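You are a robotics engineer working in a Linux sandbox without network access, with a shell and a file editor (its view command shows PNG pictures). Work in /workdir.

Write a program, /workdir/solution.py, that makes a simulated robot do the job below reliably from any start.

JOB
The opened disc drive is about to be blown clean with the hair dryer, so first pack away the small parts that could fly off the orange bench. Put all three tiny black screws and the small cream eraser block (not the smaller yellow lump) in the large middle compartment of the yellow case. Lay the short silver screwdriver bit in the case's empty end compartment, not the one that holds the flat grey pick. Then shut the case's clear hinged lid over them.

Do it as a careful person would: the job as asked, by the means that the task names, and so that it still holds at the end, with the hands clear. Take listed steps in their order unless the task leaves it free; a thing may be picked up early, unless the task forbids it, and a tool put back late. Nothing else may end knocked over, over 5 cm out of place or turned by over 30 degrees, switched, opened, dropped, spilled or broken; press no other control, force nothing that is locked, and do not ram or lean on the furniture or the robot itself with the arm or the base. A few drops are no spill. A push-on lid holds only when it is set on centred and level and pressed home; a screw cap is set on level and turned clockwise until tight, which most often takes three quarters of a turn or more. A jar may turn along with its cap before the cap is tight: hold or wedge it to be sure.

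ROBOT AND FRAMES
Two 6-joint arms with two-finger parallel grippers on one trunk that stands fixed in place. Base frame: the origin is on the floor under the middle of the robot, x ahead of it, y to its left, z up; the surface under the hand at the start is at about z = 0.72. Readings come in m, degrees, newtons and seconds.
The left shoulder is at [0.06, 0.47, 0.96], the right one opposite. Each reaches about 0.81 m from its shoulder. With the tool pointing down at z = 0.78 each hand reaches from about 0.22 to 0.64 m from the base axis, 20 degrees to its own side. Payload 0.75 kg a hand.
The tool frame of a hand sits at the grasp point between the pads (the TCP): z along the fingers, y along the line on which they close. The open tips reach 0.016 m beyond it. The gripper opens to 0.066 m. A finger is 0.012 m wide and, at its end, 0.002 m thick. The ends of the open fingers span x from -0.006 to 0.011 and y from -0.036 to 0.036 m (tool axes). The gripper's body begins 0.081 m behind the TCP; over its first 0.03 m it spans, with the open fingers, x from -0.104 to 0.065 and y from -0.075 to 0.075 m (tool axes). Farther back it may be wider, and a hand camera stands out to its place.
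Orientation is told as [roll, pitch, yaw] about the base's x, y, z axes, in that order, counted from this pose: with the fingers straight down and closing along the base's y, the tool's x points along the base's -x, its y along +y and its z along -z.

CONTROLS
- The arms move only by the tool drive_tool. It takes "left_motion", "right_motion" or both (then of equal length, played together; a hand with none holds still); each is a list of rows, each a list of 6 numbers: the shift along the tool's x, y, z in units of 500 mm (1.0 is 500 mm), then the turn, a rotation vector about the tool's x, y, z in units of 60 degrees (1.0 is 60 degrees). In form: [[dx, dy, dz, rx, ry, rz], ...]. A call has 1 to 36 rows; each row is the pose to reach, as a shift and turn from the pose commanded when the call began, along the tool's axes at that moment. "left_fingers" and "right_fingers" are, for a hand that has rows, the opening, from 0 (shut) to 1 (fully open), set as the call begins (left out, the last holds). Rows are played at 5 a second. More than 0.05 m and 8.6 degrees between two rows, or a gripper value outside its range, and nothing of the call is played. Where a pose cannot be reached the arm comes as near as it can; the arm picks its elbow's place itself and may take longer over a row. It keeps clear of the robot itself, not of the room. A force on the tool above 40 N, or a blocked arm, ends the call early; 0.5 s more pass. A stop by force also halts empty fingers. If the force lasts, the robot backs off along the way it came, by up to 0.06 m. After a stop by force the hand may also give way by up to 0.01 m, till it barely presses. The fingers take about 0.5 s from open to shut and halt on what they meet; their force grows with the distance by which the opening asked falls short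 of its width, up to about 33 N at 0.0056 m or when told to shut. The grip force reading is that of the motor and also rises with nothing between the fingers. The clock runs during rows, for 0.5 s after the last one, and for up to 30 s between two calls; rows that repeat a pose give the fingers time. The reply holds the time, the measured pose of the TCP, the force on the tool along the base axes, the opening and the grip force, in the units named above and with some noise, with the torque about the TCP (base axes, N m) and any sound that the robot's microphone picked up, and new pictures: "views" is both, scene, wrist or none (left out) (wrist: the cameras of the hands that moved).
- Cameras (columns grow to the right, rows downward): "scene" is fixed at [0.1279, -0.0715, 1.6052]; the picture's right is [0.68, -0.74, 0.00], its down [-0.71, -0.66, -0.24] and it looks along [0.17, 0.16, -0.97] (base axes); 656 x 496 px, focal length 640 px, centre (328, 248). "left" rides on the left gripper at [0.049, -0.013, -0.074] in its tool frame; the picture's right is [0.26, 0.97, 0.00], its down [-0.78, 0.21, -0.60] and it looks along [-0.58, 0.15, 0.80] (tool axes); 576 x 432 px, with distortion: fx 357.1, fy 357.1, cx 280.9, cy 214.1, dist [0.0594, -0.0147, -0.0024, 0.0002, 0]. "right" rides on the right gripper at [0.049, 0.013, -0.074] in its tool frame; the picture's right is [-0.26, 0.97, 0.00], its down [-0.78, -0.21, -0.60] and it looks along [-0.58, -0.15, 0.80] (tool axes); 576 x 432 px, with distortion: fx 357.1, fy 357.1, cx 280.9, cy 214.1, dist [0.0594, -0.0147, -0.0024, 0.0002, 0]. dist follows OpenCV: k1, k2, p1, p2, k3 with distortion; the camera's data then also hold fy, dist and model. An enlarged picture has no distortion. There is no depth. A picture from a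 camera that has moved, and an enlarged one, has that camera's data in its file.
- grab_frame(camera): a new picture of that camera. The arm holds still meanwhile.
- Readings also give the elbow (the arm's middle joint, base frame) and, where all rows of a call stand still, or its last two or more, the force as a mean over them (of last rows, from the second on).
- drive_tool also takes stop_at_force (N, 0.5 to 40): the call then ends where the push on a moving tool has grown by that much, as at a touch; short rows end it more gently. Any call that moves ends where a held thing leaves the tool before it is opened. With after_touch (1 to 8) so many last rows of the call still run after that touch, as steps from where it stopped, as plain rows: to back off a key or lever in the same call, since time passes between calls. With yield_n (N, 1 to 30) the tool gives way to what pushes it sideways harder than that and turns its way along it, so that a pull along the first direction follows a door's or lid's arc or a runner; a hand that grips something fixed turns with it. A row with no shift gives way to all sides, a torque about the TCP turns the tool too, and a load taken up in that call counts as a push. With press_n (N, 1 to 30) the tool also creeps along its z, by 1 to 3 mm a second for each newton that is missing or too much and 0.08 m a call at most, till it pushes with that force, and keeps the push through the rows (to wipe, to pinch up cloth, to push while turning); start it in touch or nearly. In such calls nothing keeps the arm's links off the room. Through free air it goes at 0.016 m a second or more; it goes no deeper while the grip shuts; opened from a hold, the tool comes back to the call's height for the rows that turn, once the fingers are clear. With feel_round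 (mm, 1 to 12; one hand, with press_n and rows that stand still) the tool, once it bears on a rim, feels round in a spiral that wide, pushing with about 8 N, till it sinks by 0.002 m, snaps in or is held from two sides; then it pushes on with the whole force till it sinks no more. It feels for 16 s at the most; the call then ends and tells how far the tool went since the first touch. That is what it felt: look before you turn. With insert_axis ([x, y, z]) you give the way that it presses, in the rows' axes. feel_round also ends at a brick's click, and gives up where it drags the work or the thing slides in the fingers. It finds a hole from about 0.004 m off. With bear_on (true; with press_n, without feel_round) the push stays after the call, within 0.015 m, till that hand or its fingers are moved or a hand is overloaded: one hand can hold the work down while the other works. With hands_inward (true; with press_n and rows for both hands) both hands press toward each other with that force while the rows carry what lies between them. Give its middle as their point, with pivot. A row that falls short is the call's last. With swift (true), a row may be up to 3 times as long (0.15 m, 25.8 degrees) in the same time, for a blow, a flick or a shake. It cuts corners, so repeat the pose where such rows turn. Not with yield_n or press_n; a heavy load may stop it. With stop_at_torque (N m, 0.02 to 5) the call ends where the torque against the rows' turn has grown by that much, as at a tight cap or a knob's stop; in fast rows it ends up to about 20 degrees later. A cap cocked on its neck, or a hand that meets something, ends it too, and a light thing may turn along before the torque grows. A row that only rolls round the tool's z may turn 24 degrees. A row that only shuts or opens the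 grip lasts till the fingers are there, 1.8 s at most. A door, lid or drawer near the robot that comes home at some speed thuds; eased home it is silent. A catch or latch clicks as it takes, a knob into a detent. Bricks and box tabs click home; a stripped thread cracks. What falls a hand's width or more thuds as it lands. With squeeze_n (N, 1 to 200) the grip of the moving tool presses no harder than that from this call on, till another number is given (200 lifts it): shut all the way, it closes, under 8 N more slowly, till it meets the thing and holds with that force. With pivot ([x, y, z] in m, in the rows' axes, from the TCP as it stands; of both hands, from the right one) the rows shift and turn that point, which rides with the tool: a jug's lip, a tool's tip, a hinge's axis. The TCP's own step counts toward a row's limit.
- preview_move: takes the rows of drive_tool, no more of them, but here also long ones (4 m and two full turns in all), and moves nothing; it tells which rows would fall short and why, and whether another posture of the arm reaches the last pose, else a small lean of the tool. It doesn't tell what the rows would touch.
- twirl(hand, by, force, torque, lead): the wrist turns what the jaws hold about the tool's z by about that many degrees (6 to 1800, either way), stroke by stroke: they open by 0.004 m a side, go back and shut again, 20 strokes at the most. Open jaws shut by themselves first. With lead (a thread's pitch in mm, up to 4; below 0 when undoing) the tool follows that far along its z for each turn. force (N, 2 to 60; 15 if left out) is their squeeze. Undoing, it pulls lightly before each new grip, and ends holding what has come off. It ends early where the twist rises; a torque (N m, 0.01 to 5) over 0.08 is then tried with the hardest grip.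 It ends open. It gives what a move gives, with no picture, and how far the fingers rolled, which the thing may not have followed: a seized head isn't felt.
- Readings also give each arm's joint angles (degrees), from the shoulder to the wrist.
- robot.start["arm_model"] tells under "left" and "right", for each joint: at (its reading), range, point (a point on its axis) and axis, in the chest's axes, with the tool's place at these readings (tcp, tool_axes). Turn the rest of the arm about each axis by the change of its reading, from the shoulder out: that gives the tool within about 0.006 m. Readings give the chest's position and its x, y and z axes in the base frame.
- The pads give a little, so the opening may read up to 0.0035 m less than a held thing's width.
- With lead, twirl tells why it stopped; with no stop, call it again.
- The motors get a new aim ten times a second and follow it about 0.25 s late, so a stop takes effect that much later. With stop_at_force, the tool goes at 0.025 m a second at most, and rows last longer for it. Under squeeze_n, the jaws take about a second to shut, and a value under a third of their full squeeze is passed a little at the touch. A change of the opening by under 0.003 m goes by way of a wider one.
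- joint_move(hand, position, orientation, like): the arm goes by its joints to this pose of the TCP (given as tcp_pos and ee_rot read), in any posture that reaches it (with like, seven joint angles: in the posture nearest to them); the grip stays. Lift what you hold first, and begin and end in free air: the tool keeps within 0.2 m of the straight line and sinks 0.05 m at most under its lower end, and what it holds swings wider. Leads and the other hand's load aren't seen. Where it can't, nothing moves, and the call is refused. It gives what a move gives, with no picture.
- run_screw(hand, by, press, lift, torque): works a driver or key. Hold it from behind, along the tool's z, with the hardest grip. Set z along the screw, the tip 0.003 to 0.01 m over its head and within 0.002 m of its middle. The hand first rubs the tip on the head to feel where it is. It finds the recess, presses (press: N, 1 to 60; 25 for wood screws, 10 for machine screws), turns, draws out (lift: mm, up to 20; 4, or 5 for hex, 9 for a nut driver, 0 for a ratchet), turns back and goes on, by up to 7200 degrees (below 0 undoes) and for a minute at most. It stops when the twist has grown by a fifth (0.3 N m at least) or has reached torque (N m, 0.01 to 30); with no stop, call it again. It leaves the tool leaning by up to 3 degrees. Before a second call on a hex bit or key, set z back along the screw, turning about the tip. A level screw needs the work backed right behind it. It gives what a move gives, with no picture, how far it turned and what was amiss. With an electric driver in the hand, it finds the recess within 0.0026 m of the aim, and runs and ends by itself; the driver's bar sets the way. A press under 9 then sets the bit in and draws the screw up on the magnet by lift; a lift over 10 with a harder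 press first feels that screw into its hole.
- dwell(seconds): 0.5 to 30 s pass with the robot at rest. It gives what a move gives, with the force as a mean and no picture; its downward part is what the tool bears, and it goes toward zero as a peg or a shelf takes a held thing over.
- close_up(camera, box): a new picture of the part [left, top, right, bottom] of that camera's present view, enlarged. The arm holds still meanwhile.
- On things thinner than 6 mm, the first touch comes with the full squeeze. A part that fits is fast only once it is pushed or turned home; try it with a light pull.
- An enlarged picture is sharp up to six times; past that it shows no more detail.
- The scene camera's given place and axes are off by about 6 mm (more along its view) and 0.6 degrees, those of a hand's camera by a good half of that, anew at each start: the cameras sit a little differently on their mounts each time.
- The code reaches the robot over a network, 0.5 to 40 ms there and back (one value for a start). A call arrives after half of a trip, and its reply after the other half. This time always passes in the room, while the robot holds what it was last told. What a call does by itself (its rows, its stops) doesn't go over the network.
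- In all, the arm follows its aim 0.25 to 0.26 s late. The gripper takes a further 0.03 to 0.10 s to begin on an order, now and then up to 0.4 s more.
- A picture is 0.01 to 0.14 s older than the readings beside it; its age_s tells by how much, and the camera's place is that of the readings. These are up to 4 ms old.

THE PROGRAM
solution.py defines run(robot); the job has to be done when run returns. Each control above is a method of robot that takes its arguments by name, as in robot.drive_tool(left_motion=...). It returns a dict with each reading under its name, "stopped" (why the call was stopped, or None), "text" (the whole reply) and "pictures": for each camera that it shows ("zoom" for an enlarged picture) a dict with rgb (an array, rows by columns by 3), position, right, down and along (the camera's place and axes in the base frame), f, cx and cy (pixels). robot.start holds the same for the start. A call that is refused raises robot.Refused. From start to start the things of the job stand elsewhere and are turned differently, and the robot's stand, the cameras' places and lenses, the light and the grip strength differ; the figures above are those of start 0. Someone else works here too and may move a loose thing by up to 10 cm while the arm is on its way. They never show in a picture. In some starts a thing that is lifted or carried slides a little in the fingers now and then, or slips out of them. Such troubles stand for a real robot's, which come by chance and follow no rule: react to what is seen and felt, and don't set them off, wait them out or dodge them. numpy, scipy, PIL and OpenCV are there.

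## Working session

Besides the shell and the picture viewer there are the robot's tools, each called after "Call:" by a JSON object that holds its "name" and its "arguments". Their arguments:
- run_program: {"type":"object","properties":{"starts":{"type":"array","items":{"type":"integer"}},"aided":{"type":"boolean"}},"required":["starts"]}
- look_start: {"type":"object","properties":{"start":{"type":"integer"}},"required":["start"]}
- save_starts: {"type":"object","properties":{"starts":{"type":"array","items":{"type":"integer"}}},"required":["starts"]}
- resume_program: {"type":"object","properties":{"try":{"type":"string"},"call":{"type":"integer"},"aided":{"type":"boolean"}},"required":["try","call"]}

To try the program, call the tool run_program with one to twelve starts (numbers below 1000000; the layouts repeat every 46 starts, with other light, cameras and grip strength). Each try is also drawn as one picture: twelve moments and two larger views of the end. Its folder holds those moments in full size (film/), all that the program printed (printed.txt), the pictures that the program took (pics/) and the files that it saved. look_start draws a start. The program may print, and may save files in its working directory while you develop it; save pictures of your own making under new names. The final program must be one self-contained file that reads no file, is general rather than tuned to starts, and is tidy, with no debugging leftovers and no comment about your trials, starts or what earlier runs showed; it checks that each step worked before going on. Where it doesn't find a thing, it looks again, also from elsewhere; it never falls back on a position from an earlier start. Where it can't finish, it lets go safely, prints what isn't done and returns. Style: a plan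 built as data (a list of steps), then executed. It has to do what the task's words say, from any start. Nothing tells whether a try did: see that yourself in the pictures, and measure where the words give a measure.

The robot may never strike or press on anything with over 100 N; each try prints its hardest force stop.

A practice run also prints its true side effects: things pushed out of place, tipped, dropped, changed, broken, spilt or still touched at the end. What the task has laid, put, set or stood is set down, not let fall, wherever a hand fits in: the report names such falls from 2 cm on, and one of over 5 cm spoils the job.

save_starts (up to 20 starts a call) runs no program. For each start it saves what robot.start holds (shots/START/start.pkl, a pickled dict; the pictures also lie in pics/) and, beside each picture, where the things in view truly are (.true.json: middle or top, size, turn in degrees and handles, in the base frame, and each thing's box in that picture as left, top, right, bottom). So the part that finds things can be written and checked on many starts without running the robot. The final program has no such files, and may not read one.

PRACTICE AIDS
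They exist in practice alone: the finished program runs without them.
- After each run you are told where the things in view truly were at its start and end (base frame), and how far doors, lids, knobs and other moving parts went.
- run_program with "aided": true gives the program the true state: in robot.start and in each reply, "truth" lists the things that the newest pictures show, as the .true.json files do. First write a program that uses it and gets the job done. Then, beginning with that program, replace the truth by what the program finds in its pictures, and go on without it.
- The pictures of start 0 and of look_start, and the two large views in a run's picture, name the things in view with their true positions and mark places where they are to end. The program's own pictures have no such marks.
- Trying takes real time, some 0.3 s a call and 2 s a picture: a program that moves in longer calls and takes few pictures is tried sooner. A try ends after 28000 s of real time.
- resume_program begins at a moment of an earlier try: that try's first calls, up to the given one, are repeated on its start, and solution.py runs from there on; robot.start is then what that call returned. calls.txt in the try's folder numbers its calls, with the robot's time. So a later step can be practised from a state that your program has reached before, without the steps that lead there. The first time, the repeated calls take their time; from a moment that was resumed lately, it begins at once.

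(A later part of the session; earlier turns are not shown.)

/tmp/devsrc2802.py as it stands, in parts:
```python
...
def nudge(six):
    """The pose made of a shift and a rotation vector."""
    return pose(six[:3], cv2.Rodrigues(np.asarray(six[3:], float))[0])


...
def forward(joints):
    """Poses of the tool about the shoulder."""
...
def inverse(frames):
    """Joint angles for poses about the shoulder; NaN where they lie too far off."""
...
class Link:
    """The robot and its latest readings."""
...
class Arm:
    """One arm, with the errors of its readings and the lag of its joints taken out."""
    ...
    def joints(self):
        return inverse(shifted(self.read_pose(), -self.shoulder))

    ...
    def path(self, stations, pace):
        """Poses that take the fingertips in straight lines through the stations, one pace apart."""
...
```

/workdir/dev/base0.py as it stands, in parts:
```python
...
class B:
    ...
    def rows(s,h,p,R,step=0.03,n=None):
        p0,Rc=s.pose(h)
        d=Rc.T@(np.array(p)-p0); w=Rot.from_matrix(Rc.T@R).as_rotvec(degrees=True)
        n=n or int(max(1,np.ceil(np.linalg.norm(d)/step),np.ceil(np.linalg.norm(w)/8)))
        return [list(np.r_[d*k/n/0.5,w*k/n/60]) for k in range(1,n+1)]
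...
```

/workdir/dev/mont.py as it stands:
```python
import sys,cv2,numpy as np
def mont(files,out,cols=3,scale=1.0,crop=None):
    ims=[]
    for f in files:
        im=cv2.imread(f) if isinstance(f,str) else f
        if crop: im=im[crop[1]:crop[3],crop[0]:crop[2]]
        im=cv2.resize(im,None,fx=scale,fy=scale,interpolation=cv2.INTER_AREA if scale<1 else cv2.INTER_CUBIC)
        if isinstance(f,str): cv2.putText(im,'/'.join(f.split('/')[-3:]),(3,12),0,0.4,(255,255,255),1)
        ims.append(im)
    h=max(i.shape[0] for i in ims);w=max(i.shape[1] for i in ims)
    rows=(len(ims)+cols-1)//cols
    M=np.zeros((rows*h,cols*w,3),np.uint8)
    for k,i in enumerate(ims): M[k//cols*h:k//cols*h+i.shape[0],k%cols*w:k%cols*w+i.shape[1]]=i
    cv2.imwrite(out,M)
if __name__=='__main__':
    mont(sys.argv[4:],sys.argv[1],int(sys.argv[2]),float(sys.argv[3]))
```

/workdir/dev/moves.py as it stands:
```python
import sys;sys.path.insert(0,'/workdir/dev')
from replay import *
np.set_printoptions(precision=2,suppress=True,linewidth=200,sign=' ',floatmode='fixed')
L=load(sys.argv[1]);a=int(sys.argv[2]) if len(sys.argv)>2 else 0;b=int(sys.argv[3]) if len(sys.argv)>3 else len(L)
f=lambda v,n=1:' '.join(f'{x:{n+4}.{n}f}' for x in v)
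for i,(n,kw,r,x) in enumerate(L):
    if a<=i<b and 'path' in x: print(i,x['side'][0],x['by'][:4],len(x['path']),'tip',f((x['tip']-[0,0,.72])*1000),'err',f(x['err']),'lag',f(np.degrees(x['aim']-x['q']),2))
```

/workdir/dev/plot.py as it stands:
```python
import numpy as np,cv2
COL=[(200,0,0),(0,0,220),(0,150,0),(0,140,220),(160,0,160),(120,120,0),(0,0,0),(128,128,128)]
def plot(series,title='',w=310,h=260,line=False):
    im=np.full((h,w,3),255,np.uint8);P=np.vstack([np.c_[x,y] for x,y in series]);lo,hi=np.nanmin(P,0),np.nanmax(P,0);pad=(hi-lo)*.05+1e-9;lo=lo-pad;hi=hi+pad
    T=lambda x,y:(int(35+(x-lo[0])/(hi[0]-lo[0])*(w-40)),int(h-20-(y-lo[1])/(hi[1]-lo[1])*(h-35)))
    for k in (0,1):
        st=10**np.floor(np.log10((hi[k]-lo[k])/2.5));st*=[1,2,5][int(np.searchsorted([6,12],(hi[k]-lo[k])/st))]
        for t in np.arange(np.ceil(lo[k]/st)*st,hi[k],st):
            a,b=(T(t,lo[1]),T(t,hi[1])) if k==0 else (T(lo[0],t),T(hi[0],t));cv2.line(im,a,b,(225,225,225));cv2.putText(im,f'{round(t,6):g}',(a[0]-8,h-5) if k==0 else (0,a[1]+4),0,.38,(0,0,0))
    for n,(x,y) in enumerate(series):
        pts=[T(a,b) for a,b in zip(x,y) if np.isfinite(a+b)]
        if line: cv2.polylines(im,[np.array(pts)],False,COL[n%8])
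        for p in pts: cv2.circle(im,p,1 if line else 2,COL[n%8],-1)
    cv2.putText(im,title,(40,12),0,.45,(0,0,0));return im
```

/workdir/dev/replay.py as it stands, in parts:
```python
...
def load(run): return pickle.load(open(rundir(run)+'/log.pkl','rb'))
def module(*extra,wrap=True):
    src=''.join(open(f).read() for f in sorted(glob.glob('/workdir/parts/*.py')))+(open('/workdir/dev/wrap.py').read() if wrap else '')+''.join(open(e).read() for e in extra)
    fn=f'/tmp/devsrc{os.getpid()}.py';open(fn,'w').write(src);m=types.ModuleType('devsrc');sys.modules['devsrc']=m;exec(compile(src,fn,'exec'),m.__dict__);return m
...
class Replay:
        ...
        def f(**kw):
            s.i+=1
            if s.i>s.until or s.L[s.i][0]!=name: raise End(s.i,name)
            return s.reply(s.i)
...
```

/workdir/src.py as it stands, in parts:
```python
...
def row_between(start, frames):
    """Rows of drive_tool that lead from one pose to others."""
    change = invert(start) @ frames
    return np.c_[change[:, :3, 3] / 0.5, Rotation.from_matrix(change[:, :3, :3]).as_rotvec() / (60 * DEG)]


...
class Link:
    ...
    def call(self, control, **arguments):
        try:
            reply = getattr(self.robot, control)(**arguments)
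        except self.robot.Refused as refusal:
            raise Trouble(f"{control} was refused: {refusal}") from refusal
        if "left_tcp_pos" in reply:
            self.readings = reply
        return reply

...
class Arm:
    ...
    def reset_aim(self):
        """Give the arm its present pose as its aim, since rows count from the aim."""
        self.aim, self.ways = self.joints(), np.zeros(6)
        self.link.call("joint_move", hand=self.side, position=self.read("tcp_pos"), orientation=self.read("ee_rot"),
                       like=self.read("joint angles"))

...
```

```bash
cd /workdir && cat runs/012_start3/dev.txt | cut -c1-260; echo; cat runs/012_start41/dev.txt | cut -c1-260
```

```text
12 survey case [462.71  75.14] 44.8 lid 110 [('bit', 325, 12, 0.02), ('eraser', 301, 183, 0.04), ('screw', 376, 134, 0.15), ('screw', 486, 12, 0.18), ('screw', 310, 30, 0.2), ('screw', 699, 91, 0.49)]
12 grip screw [375.63 133.63] left [165.   5.   0.] 3.0 t 1.3
29 cal left [ 0.97 -0.26  0.02 -3.15  0.9  -3.66] [2.63 0.66 0.92] [-0.11  0.23  0.09] [5.87 0.27 0.06] fr [0.   1.13 0.34 0.44 0.23 0.  ]
29     [(62, 0.36), (62, 0.24), (62, 0.3), (61, 0.19), (60, 0.16), (54, 0.47)]
29 grip screw [375.63 133.63] left [60.  5.  0.] 3.0 t 1.0
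36   seen screw [ 0.6 -0.6] 45.0
47   touch [-0.06 -0.56  1.97]
52   holds True gap 0.0032 13.9
54   holds True gap 0.0032 14.9
55   case off [-0.02 -0.17  0.32] 0.1
64 grip screw [485.75  11.5 ] right [150.  40.   5.] 11.4 t 1.2
84 cal right [ 0.32  0.19 -0.06 -0.57  2.29 -1.13] [ 2.08  0.78 -0.84] [-0.02 -0.01 -0.05] [16.83 -8.45  0.07] fr [0.11 0.72 0.7  0.16 0.01 0.07]
84     [(62, 0.31), (62, 0.36), (62, 0.38), (62, 0.44), (62, 0.43), (62, 0.5)]
84 grip screw [485.75  11.5 ] right [150.  40.   5.] 10.7 t 1.2
95   seen screw [ 6.3 -5.4] -0.0
111   touch [-0.04 -1.55  0.28]
119   holds True gap 0.0 16.1
127   holds True gap 0.0 15.9
128   case off [-0.04 -0.28 -0.1 ] 0.1
135 TROUBLE the right arm does not get to its place
135 grip screw [310.5   29.75] left [330.   5.   0.] 3.2 t 0.8
142   seen screw [-0.35 -1.25] -45.0
157   touch [ 2.14 -0.26  2.04]
162   holds True gap 0.0032 13.9
169   holds True gap 0.0032 14.2
170   case off [-0.17  0.94  0.12] -0.5
177 TROUBLE the left arm does not get to its place
177 grip eraser [300.96 182.55] left [0. 5. 0.] 3.0 t 1.1
179    !! None ['heard: thud']
183   seen eraser [-1.32 -0.14] -0.0
193   touch [1.48 0.   1.8 ]
197   holds True gap 0.0112 12.9
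200   holds True gap 0.0112 13.3
201   case off [-0.55  0.98  0.27] -0.7
208 TROUBLE the left arm does not get to its place
208 grip bit [325.13  12.13] left [180.   0.   0.] 5.9 t 0.7
210    !! None ['heard: thud']
212   seen bit [-0.9 -1.5] -0.7
222   touch [ 0.7  -1.24  2.38]
226   holds True gap 0.0057 16.8
230   holds True gap 0.0057 17.0
231   case off [-0.17  0.26 -0.15] -0.8
255 survey case [454.83  77.47] 44.5 lid 110 [('screw', 485, 12, 0.17), ('screw', 700, 91, 0.5)]
257 empty 8 0.0085 0.0
258 empty 0.8 0.0 25.5
259 empty 8 0.008 0.0
260 empty 1.5 0.0014 0.0
261 empty 0 0.0 26.0
261 lid 1.3627570872447057 210.0 25.0 5.0
270   lid 110 [  5.51 -82.08  71.42] [5.16 2.62 2.76] [-18.2, -19.4, 3.1]
271   lid 100 [ -5.31 -66.36  64.  ] [ -4.93  -2.55 -11.19] [19.3, 19.1, -7.9]
272       [('clear case lid', 93.1, [0.483, 0.049, 0.777]), ('screw case', None, [0.452, 0.08, 0.729])]
273   lid 90 [  3.17 -53.    85.6 ] [2.24 2.24 6.6 ] [17.8, 18.2, -4.9]
274   lid 80 [ -4.25 -38.77  74.96] [-2.76 -3.26 -4.54] [-16.3, -19.7, 2.7]
275   lid 70 [  4.79 -25.6   85.88] [3.83 2.94 8.72] [-19.0, -24.5, 1.0]
276   lid 60 [ -3.95 -12.32  65.52] [-3.83 -1.74 -7.34] [-0.2, 0.0, 3.5]
277       [('clear case lid', 50.0, [0.464, 0.069, 0.769]), ('screw case', None, [0.452, 0.081, 0.729])]
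278   lid 50 [ 4.35 -3.89 74.05] [3.08 3.08 7.22] [-19.2, -26.7, 1.0]
279   lid 40 [-5.37  2.68 51.  ] [-2.5  -5.11 -8.15] [-11.1, -15.9, 4.1]
280   lid 30 [ 7.07 12.96 60.05] [3.65 6.37 9.08] [-19.3, -26.8, 3.6]
281   lid 20 [-4.78 16.17 38.3 ] [-3.56 -3.19 -3.51] [4.6, 5.3, 3.9]
282       [('clear case lid', 14.3, [0.454, 0.079, 0.749]), ('screw case', None, [0.452, 0.081, 0.729])]
283   lid 10 [ 4.32 19.68 36.14] [2.84 3.27 4.27] [-8.0, -14.2, 5.3]
284       [('clear case lid', 11.1, [0.453, 0.08, 0.747]), ('screw case', None, [0.452, 0.081, 0.729])]
285    !! None ['heard: click']
285   lid 0 [-2.34 18.85 22.  ] [-0.17 -3.17  0.56] [-5.3, -10.7, 7.9]
286       [('clear case lid', -0.0, [0.453, 0.081, 0.739]), ('screw case', None, [0.452, 0.081, 0.729])]
287   press [-0.19 19.57 22.5 ] [-12.5, -21.3, 7.1]
288       [('clear case lid', -0.0, [0.454, 0.083, 0.739]), ('screw case', None, [0.453, 0.083, 0.729])]
289   press [ 0.26 19.74 22.4 ] [-10.4, -18.0, 8.4]
290       [('clear case lid', -0.0, [0.454, 0.083, 0.739]), ('screw case', None, [0.453, 0.084, 0.729])]
291   press [ 1.47 20.2  22.41] [-0.4, -2.5, 7.4]
292       [('clear case lid', -0.0, [0.454, 0.084, 0.739]), ('screw case', None, [0.454, 0.085, 0.729])]
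293   press [ 1.55 20.25 22.21] [-12.5, -20.1, 10.2]
294       [('clear case lid', -0.0, [0.454, 0.084, 0.739]), ('screw case', None, [0.454, 0.085, 0.729])]
295   press [ 2.68 20.83 22.02] [-6.5, -11.6, 9.8]
296       [('clear case lid', -0.0, [0.455, 0.085, 0.739]), ('screw case', None, [0.455, 0.086, 0.729])]
318 survey case [455.45  80.48] 45.1 lid 110 [('screw', 485, 12, 0.17), ('screw', 700, 91, 0.5)]

12 survey case [535.59   1.5 ] 45.7 lid 110 [('bit', 271, 16, 0.02), ('bit', 501, 234, 0.03), ('eraser', 392, 48, 0.05), ('screw', 351, 33, 0.18), ('screw', 499, -176, 0.19), ('screw', 267, 432, 0.22), ('screw', 322, -30, 0.23), ('screw', 378, 386, 0.32), ('sc
12 grip screw [350.53  32.69] left [0. 5. 0.] 5.8 t 1.4
29 cal left [ 0.66 -0.2   0.08 -1.08 -1.86 -4.05] [-2.49  1.44 -1.26] [-0.22  0.18  0.12] [-4.31 -6.84  0.01] fr [0.11 0.92 0.16 0.17 0.23 0.02]
29     [(58, 0.22), (62, 0.27), (62, 0.32), (62, 0.19), (62, 0.23), (59, 0.3)]
29 grip screw [350.53  32.69] left [30.  5.  0.] 5.7 t 1.0
34   seen screw [-0.   1.3] 21.8
41   touch [ 0.51 -1.4   1.87]
45   holds True gap 0.0033 14.2
48   holds True gap 0.0033 14.0
49   case off [-0.83 -1.18  0.06] 0.1
57 grip screw [ 499.   -176.25] right [330.   5.   0.] 5.4 t 0.6
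76 cal right [ 1.57  0.09 -0.14 -3.82 -0.88 -1.65] [ 2.53  0.61 -4.17] [ 0.28 -0.02 -0.08] [ 4.5  -4.41  0.01] fr [0.2  1.03 0.45 0.27 0.27 0.27]
76     [(61, 0.16), (62, 0.14), (62, 0.42), (62, 0.29), (60, 0.38), (60, 0.42)]
76 grip screw [ 499.   -176.25] right [195.   5.   0.] 5.4 t 0.6
81   seen screw [-0.5  0.6] -45.0
88   touch [0.3  0.98 0.07]
93   holds True gap 0.0033 11.7
97   holds True gap 0.0033 11.6
98   case off [-0.52  0.79  0.29] -2.2
106 grip screw [266.68 432.23] left [315.   5.   0.] 5.3 t 0.6
111   seen screw [-1.01  2.85] -6.9
116   touch [-0.55  0.28  3.23]
121   holds True gap 0.0033 13.4
124   holds True gap 0.0033 13.0
125   case off [-0.31  0.27 -0.29] -2.0
132 grip eraser [391.82  48.23] right [  0. -15.   0.] 8.2 t 1.0
137   seen eraser [ 14.43 -32.08] 78.5
137 TROUBLE the right arm cannot reach there
137 grip bit [271.19  16.39] left [180. -15.   0.] 9.4 t 0.8
143   seen bit [-2.7  -1.48] -2.2
150   touch [ 0.57 -1.23  2.1 ]
154   holds True gap 0.0056 17.0
157   holds True gap 0.0056 16.7
158   case off [-0.91  0.24 -0.27] -1.4
170 Traceback (most recent call last):
  File "solution.py", line 1120, in run
    (G.get('trial') or _run)(Recorder(robot))
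    ~~~~~~~~~~~~~~~~~~~~~~~~^^^^^^^^^^^^^^^^^
  File "solution.py", line 1161, in trial
    job.survey()
    ~~~~~~~~~~^^
  File "solution.py", line 1092, in g
    t = time.process_time(); r = f(*a, **k); g.dt = time.process_time() - t
                                 ~^^^^^^^^^
  File "solution.py", line 933, in survey
    case = self.locate_case(whole)
  File "solution.py", line 921, in locate_case
    raise Trouble("the rim of the case does not show")
<run_path>.Trouble: the rim of the case does not show
```

View /workdir/start0/pics/000_scene.png

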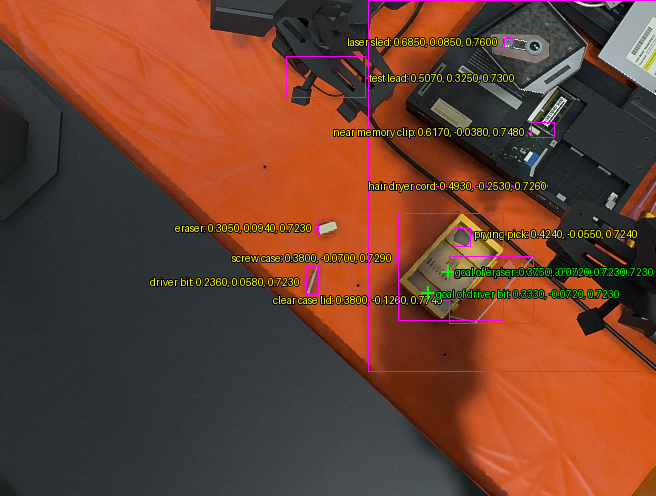

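```bash
cd /workdir && ls runs/012_start41 runs/012_start41/film; python dev/show.py 012_start41 3 0.6 1 137 169 170 98 125; python dev/moves.py 012_start41 77 106
```

```text
runs/012_start41:
calls.txt
dev.txt
film
film.png
log.pkl
pics
printed.txt
solution.py

runs/012_start41/film:
00_0s.png
01_15s.png
02_36s.png
03_58s.png
04_75s.png
05_98s.png
06_126s.png
07_150s.png
08_177s.png
09_213s.png
10_253s.png
11_275s.png
77 r move 3 tip 552.9 -41.0 131.8 err  -2.3   2.1  -3.2 lag   0.11  -3.11  -0.58  -0.13  -0.16   0.02
79 r move 35 tip 502.5 -179.8 134.9 err   1.4  -2.3  -0.1 lag  -0.06  -2.94   0.21   0.03  -0.06   0.31
80 r move 6 tip 500.9 -175.7  31.5 err  -0.1   1.7   1.1 lag   0.15  -0.29   0.07   0.09  -0.31  -0.14
82 r move 4 tip 499.2 -176.1  11.2 err   0.1  -0.2  -0.3 lag   0.10  -0.31   0.05   0.16  -0.28   0.10
83 r move 3 tip 498.8 -175.9   3.8 err   0.6  -0.3   0.3 lag   0.07  -0.17  -0.16   0.27  -0.01  -0.30
84 r edge 1 tip 500.9 -173.7   2.0 err   2.6   1.8  -0.0 lag   0.13  -0.58  -0.23   0.06  -0.14   0.14
85 r edge 1 tip 497.0 -176.0   0.7 err  -1.3  -0.5   0.5 lag   0.12  -2.74   0.18   0.07   0.04   0.02
86 r edge 1 tip 497.8 -175.3   0.7 err  -0.5   0.2   1.8 lag   0.11  -0.01  -0.91   0.03  -0.03   0.01
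87 r edge 1 tip 498.6 -174.6   0.5 err   0.8   0.7   1.7 lag   0.11  -0.05  -0.46   0.01  -0.49   0.07
91 r move 4 tip 503.5 -178.9  46.6 err   2.8  -2.0  14.6 lag  -0.15  -3.17   0.32   0.03  -0.06   0.25
92 r edge 1 tip 501.1 -176.4  34.3 err   0.6   0.7   2.4 lag   0.17  -0.40  -0.70   0.17   0.06   0.08
94 r move 17 tip 436.7 -70.1  29.9 err  -0.7   0.3  -2.1 lag   0.15  -2.75   0.36  -0.24  -0.56   0.29
95 r move 8 tip 523.4  12.7  34.7 err   1.9  -1.6   2.7 lag  -0.13  -0.24  -1.10   0.17   0.34  -0.02
96 r edge 1 tip 520.3  15.1  32.0 err  -1.2   0.8   0.0 lag   0.18  -0.15  -1.29   0.05   0.44   0.07
99 r move 3 tip 522.4  16.5  23.4 err   1.3   1.4   1.4 lag   0.24  -0.41  -0.55  -0.24  -0.40   0.28
100 r edge 1 tip 520.8  15.6  21.3 err  -0.3   0.6  -0.7 lag   0.16  -3.10   0.40  -0.08  -0.30   0.01
101 r move 4 tip 520.9  15.9  10.2 err  -0.2   0.8   0.2 lag   0.10  -0.57  -0.35  -0.01  -0.34  -0.25
104 r move 5 tip 519.0  10.5  27.4 err  -2.1  -4.6  -4.6 lag  -0.13  -3.08  -0.31  -0.12   0.18   0.32
105 r edge 1 tip 520.7  15.5  33.2 err  -0.4   0.5   1.1 lag   0.14  -0.32  -1.38   0.22   0.28  -0.13Traceback (most recent call last):
  File "/workdir/dev/show.py", line 21, in <module>
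    ims+=[draw(run,i,L,not os.environ.get('RAW')) for i in ([int(a)] if a.isdigit() else [i for i,e in enumerate(L) if e[3].get('by')==a and 'camera' in e[3]])]
          ~~~~^^^^^^^^^^^^^^^^^^^^^^^^^^^^^^^^^^^
  File "/workdir/dev/show.py", line 7, in draw
    v=view(m,run,i,L);x=L[i][3];im=np.ascontiguousarray(v.rgb[...,::-1].astype(np.uint8))
  File "/workdir/dev/replay.py", line 25, in view
    c=next(iter(L[i][2]['pictures']));x=L[i][3];v=m.View(picture(run,i,c,L),x['camera'])
StopIteration
```

View /workdir/view/a.png

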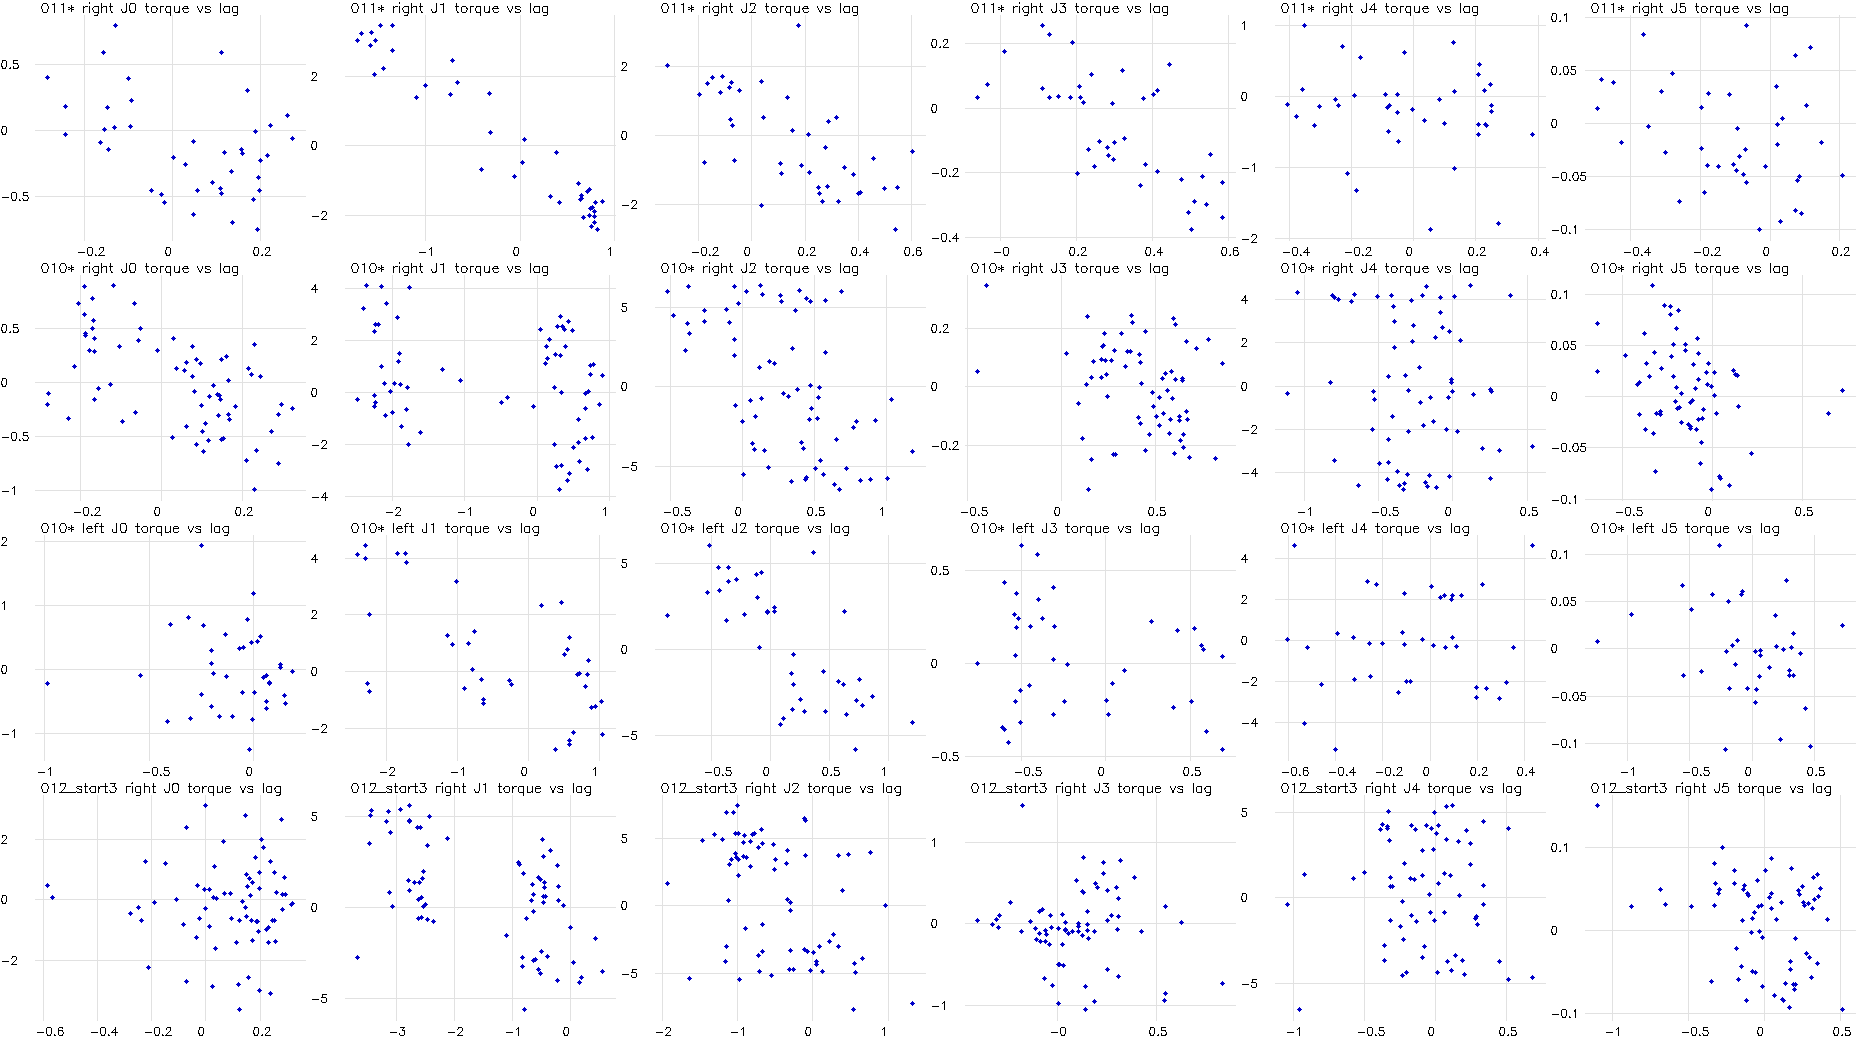

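```bash
cd /workdir && python - <<'E'
import sys;sys.path.insert(0,'dev')
from replay import *
L=load('012_start41')
print([(i,e[3].get('by')) for i,e in enumerate(L) if e[2]['pictures']])
for i,e in enumerate(L):
    t=[(x['name'][:6],x.get('now') if 'lid' in x['name'] else (x.get('centre'),x.get('turn'))) for x in e[2].get('truth',[]) if x['name'] in('clear case lid','screw case','eraser')]
    if t and e[2]['pictures']: print(i,t)
E
cat runs/012_start41/printed.txt | tail -20
```

```text
[(0, None), (3, 'survey'), (4, 'locate_case'), (5, 'survey'), (6, 'survey'), (7, 'survey'), (8, 'survey'), (9, 'survey'), (10, 'survey'), (11, 'survey'), (12, 'survey'), (14, 'calibrate'), (16, 'calibrate'), (18, 'calibrate'), (20, 'calibrate'), (22, 'calibrate'), (24, 'calibrate'), (34, 'find_again'), (42, 'pick'), (45, 'holds'), (48, 'holds'), (49, 'sight_case'), (54, 'lay'), (57, 'lay'), (61, 'calibrate'), (63, 'calibrate'), (65, 'calibrate'), (67, 'calibrate'), (69, 'calibrate'), (71, 'calibrate'), (81, 'find_again'), (89, 'pick'), (93, 'holds'), (97, 'holds'), (98, 'sight_case'), (102, 'lay'), (106, 'lay'), (111, 'find_again'), (117, 'pick'), (121, 'holds'), (124, 'holds'), (125, 'sight_case'), (129, 'lay'), (132, 'lay'), (137, 'find_again'), (143, 'find_again'), (151, 'pick'), (154, 'holds'), (157, 'holds'), (158, 'sight_case'), (163, 'lay'), (166, 'lay'), (169, 'survey'), (170, 'locate_case')]
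0 [('eraser', ([0.387, 0.055, 0.723], None)), ('clear ', 110.0), ('screw ', ([0.53, 0.007, 0.729], None))]
3 [('eraser', ([0.387, 0.055, 0.723], None)), ('clear ', 110.0)]
4 [('eraser', ([0.387, 0.055, 0.723], None)), ('clear ', 110.0)]
5 [('eraser', ([0.387, 0.055, 0.723], None)), ('clear ', 110.0)]
6 [('eraser', ([0.387, 0.055, 0.723], None)), ('clear ', 110.0)]
7 [('eraser', ([0.387, 0.055, 0.723], None)), ('clear ', 110.0)]
8 [('eraser', ([0.387, 0.055, 0.723], None)), ('clear ', 110.0)]
9 [('eraser', ([0.387, 0.055, 0.723], None)), ('clear ', 110.0)]
10 [('eraser', ([0.387, 0.055, 0.723], None)), ('clear ', 110.0)]
11 [('eraser', ([0.387, 0.055, 0.723], None)), ('clear ', 110.0)]
12 [('eraser', ([0.387, 0.055, 0.723], None)), ('clear ', 110.0)]
14 [('eraser', ([0.387, 0.055, 0.723], None)), ('clear ', 110.0), ('screw ', ([0.53, 0.007, 0.729], None))]
16 [('eraser', ([0.387, 0.055, 0.723], None)), ('clear ', 110.0), ('screw ', ([0.53, 0.007, 0.729], None))]
18 [('eraser', ([0.387, 0.055, 0.723], None)), ('clear ', 110.0), ('screw ', ([0.53, 0.007, 0.729], None))]
20 [('eraser', ([0.387, 0.055, 0.723], None)), ('clear ', 110.0), ('screw ', ([0.53, 0.007, 0.729], None))]
22 [('eraser', ([0.387, 0.055, 0.723], None)), ('clear ', 110.0), ('screw ', ([0.53, 0.007, 0.729], None))]
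24 [('eraser', ([0.387, 0.055, 0.723], None)), ('clear ', 110.0), ('screw ', ([0.53, 0.007, 0.729], None))]
34 [('eraser', ([0.387, 0.055, 0.723], None)), ('clear ', 110.0), ('screw ', ([0.53, 0.007, 0.729], None))]
42 [('eraser', ([0.387, 0.055, 0.723], None)), ('clear ', 110.0), ('screw ', ([0.53, 0.007, 0.729], None))]
45 [('eraser', ([0.387, 0.055, 0.723], None)), ('clear ', 110.0), ('screw ', ([0.53, 0.007, 0.729], None))]
48 [('eraser', ([0.387, 0.055, 0.723], None)), ('clear ', 110.0), ('screw ', ([0.53, 0.007, 0.729], None))]
49 [('eraser', ([0.387, 0.055, 0.723], None)), ('clear ', 110.0), ('screw ', ([0.53, 0.007, 0.729], None))]
54 [('eraser', ([0.387, 0.055, 0.723], None)), ('clear ', 110.0), ('screw ', ([0.53, 0.007, 0.729], None))]
57 [('eraser', ([0.387, 0.055, 0.723], None)), ('clear ', 110.1), ('screw ', ([0.53, 0.007, 0.729], None))]
61 [('eraser', ([0.387, 0.055, 0.723], None)), ('clear ', 110.1), ('screw ', ([0.53, 0.007, 0.729], None))]
63 [('eraser', ([0.387, 0.055, 0.723], None)), ('clear ', 110.1), ('screw ', ([0.53, 0.007, 0.729], None))]
65 [('eraser', ([0.387, 0.055, 0.723], None)), ('clear ', 110.1), ('screw ', ([0.53, 0.007, 0.729], None))]
67 [('eraser', ([0.387, 0.055, 0.723], None)), ('clear ', 110.1), ('screw ', ([0.53, 0.007, 0.729], None))]
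69 [('eraser', ([0.387, 0.055, 0.723], None)), ('clear ', 110.1), ('screw ', ([0.53, 0.007, 0.729], None))]
71 [('eraser', ([0.387, 0.055, 0.723], None)), ('clear ', 110.1), ('screw ', ([0.53, 0.007, 0.729], None))]
81 [('eraser', ([0.387, 0.055, 0.723], None)), ('clear ', 111.8), ('screw ', ([0.53, 0.007, 0.729], None))]
89 [('eraser', ([0.387, 0.055, 0.723], None)), ('clear ', 111.8), ('screw ', ([0.53, 0.007, 0.729], None))]
93 [('eraser', ([0.387, 0.055, 0.723], None)), ('clear ', 111.8), ('screw ', ([0.53, 0.007, 0.729], None))]
97 [('eraser', ([0.387, 0.055, 0.723], None)), ('clear ', 111.8), ('screw ', ([0.53, 0.007, 0.729], None))]
98 [('eraser', ([0.387, 0.055, 0.723], None)), ('clear ', 111.8), ('screw ', ([0.53, 0.007, 0.729], None))]
102 [('eraser', ([0.387, 0.055, 0.723], None)), ('clear ', 111.8), ('screw ', ([0.53, 0.007, 0.729], None))]
106 [('eraser', ([0.387, 0.055, 0.723], None)), ('clear ', 111.8), ('screw ', ([0.529, 0.007, 0.729], None))]
111 [('eraser', ([0.387, 0.055, 0.723], None)), ('clear ', 111.8)]
117 [('eraser', ([0.387, 0.055, 0.723], None)), ('clear ', 111.8)]
121 [('eraser', ([0.387, 0.055, 0.723], None)), ('clear ', 111.8)]
124 [('eraser', ([0.396, 0.032, 0.723], None)), ('clear ', 111.8), ('screw ', ([0.529, 0.007, 0.729], None))]
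125 [('eraser', ([0.396, 0.032, 0.723], None)), ('clear ', 111.8), ('screw ', ([0.529, 0.007, 0.729], None))]
129 [('eraser', ([0.398, 0.029, 0.723], None)), ('clear ', 111.9), ('screw ', ([0.529, 0.007, 0.729], None))]
132 [('eraser', ([0.399, 0.023, 0.723], None)), ('clear ', 112.0), ('screw ', ([0.53, 0.008, 0.729], None))]
137 [('eraser', ([0.399, 0.023, 0.723], None)), ('clear ', 113.2), ('screw ', ([0.53, 0.008, 0.729], None))]
143 [('eraser', ([0.399, 0.023, 0.723], None)), ('clear ', 113.2), ('screw ', ([0.53, 0.008, 0.729], None))]
151 [('eraser', ([0.399, 0.023, 0.723], None)), ('clear ', 113.2), ('screw ', ([0.53, 0.008, 0.729], None))]
154 [('eraser', ([0.399, 0.023, 0.723], None)), ('clear ', 113.2), ('screw ', ([0.53, 0.008, 0.729], None))]
157 [('eraser', ([0.399, 0.023, 0.723], None)), ('clear ', 113.2), ('screw ', ([0.53, 0.008, 0.729], None))]
158 [('eraser', ([0.399, 0.023, 0.723], None)), ('clear ', 113.2), ('screw ', ([0.53, 0.008, 0.729], None))]
163 [('eraser', ([0.399, 0.023, 0.723], None)), ('clear ', 113.2), ('screw ', ([0.53, 0.008, 0.729], None))]
166 [('eraser', ([0.399, 0.023, 0.723], None)), ('clear ', 113.3), ('screw ', ([0.528, 0.007, 0.729], None))]
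169 [('eraser', ([0.399, 0.023, 0.723], None)), ('clear ', 113.3)]
170 [('eraser', ([0.399, 0.023, 0.723], None)), ('clear ', 113.3)]
~~~~~~^^
  File "solution.py", line 1092, in g
    t = time.process_time(); r = f(*a, **k); g.dt = time.process_time() - t
                                 ~^^^^^^^^^
  File "solution.py", line 933, in survey
    case = self.locate_case(whole)
  File "solution.py", line 921, in locate_case
    raise Trouble("the rim of the case does not show")
<run_path>.Trouble: the rim of the case does not show
```

```bash
cd /workdir && python dev/show.py 012_start41 3 0.9 3 4 81 137 169 170
```

```text
6
```

View /workdir/view/a.png

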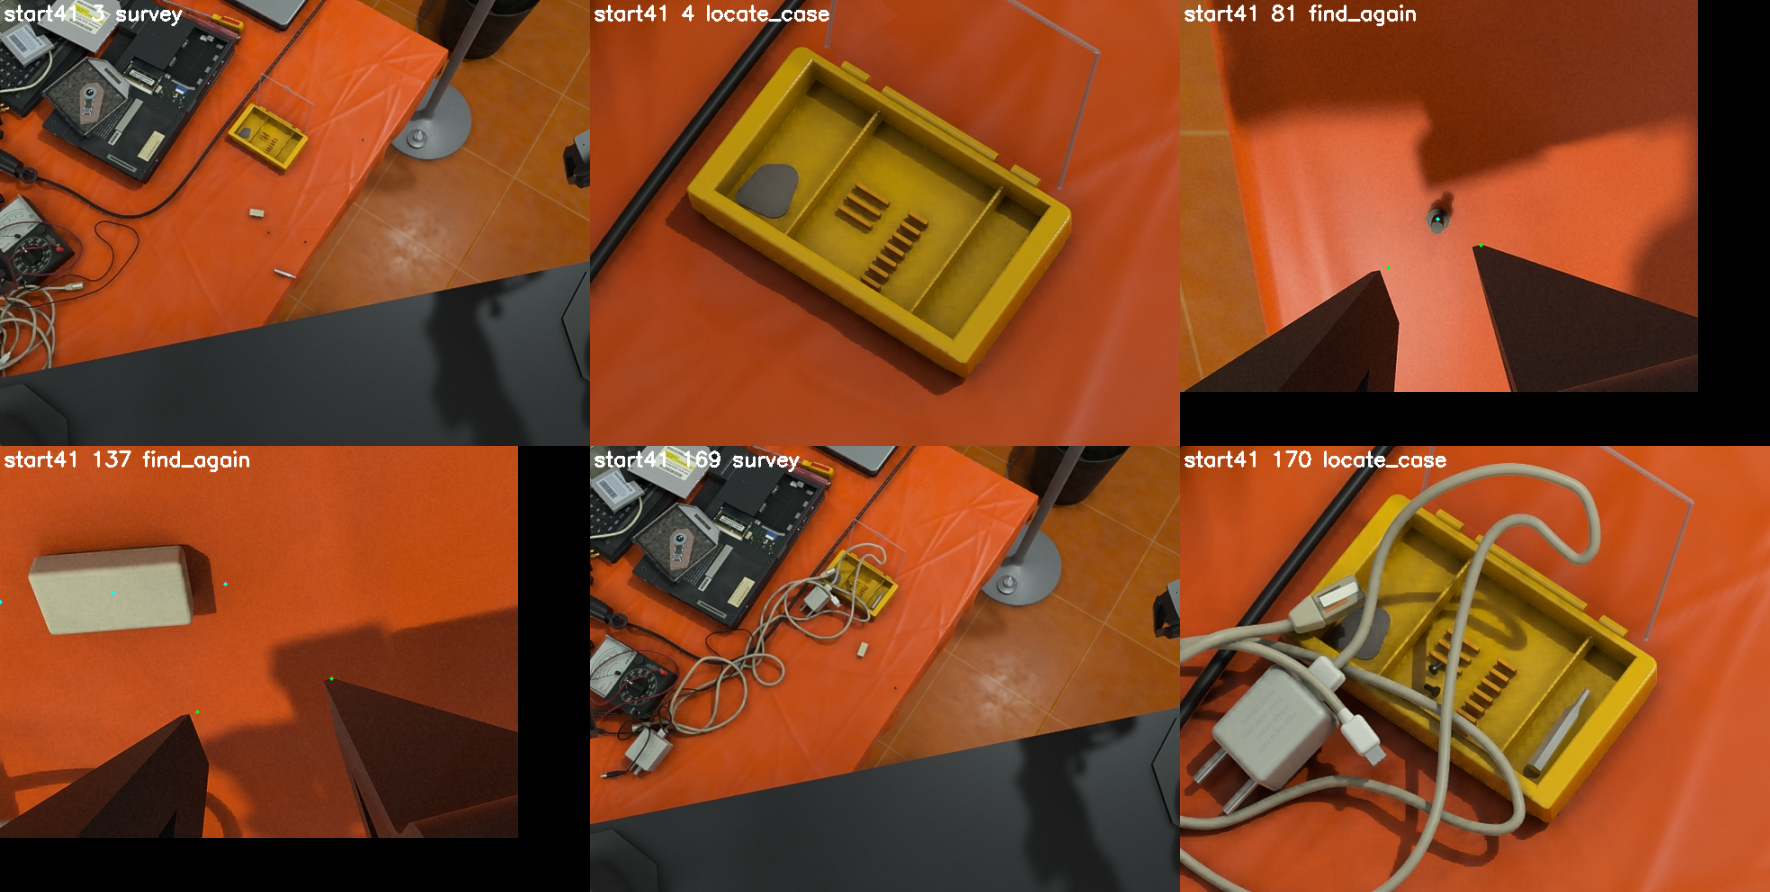

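```bash
cd /workdir && cat > /tmp/a.py <<'E'
import sys;sys.path.insert(0,'dev')
from replay import *
from plot import plot
from mont import mont
m=module(wrap=False)
ims=[]
for run,side in [('011*','right'),('010*','right'),('012_start3','right'),('012_start41','right')]:
    L=load(run);rows=[]
    for n,kw,r,x in L:
        if 'path' in x and x['side']==side:
            q=x['q'];F=np.array(r[side+'_force'])
            w=lambda q:(lambda f:f[:3,3]-f[:3,2]*.2)(m.forward(q))
            J=np.array([(w(q+np.eye(6)[k]*1e-5)-w(q))/1e-5 for k in range(3)])
            qr=np.radians(np.array(r[side+'_joint angles'])[m.MOVING_JOINTS])
            rows.append(np.r_[np.degrees(x['aim']-q),J@F,np.degrees(q),np.degrees(qr)])
    A=np.array(rows);dq=np.diff(A[:,9:15],axis=0,prepend=A[:1,9:15])
    for k in (1,2): ims.append(plot([(A[:,k],A[:,6+k])],f'{run} J{k} torque vs lag'))
    for k in (2,4):
        up=dq[:,1]>0
        ims.append(plot([(np.clip(dq[s,k],-2,2),A[s,k]) for s in (up,~up)],f'J{k} lag vs dq (blue: J1 +)'))
    ims.append(plot([(A[:,2],A[:,11]-A[:,17])],'J2 ik-read vs lag'))
mont(ims,'view/a.png',5)
E
python /tmp/a.py
```

```text
(no output)
```

View /workdir/view/a.png

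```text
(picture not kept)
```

```bash
cd /workdir && cat > /tmp/a.py <<'E'
import sys;sys.path.insert(0,'dev')
from replay import *
from plot import plot
from mont import mont
np.set_printoptions(precision=2,suppress=True,linewidth=200)
m=module(wrap=False)
ims=[]
for run,side in [('011*','right'),('010*','right'),('012_start3','right'),('012_start3','left')]:
    L=load(run);rows=[]
    arm=m.Arm(m.Link(Replay(run)),side);C=m.forward(arm.joints())
    for i,(n,kw,r,x) in enumerate(L):
        if n=='joint_move' and kw['hand']==side: rows=[];C=m.forward(arm.joints())
        if 'left_tcp_pos' in r: arm.link.readings=r
        if n=='drive_tool' and side+'_motion' in kw:
            row=np.array(kw[side+'_motion'][-1]);C=C@m.nudge(np.r_[row[:3]*.5,row[3:]*60*m.DEG])
            q=arm.joints();F=np.array(r[side+'_force']);aim=m.inverse(C)
            w=lambda q:(lambda f:f[:3,3]-f[:3,2]*.2)(m.forward(q))
            J=np.array([(w(q+np.eye(6)[k]*1e-5)-w(q))/1e-5 for k in range(3)])
            rows.append(np.r_[aim,q,J@F,i,len(kw[side+'_motion'])])
    A=np.array(rows);aim,q,tau=A[:,:6],A[:,6:12],A[:,12:15]
    def res(p):
        c=q.copy();c[:,1]-=tau[:,1]*p[0]*m.DEG+p[2]*m.DEG;c[:,2]-=tau[:,2]*p[1]*m.DEG+p[3]*m.DEG
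        a,b=m.forward(aim),m.forward(c);d=(b-a)[:,:3,3]*1000;e=np.c_[np.cos(q[:,0]),np.sin(q[:,0])]
        rv=m.Rotation.from_matrix(b[:,:3,:3]@np.swapaxes(a[:,:3,:3],1,2)).as_rotvec()/m.DEG
        return np.c_[(d[:,:2]*e).sum(1),d[:,2],rv[:,1]*e[:,0]-rv[:,0]*e[:,1],(c-aim)[:,[1,2,4]]/m.DEG]
    p=m.least_squares(lambda p:res(p)[:,:2].ravel(),[.3,.3,0,0],loss='soft_l1').x;R=res(p)
    print(run,side,p,R.std(0))
    ims+=[plot([(A[:,15],R[:,k]) for k in range(3)],f'{run} {side} radial,z (mm), pitch',w=620,line=True),plot([(A[:,15],R[:,k]) for k in (3,4,5)],'cmd-aim sh, elb, bend',w=620,line=True),np.hstack([plot([(R[:,4],R[:,5]),(R[:,4],R[:,3])],'bend,sh vs elb'),plot([(R[:,0],R[:,1])],'z vs radial')])]
mont(ims,'view/a.png',3)
E
python /tmp/a.py
```

```text
011* right [ 0.44  0.2   0.01 -0.13] [1.33 1.67 0.35 0.26 0.27 0.24]
010* right [ 0.35  0.08  0.43 -0.13] [1.51 2.14 0.43 0.35 0.36 0.33]
012_start3 right [0.33 0.2  1.41 0.43] [1.81 3.02 0.53 0.54 0.66 0.34]
012_start3 left [0.33 0.19 1.26 0.26] [2.36 2.74 0.49 0.45 0.63 0.38]
```

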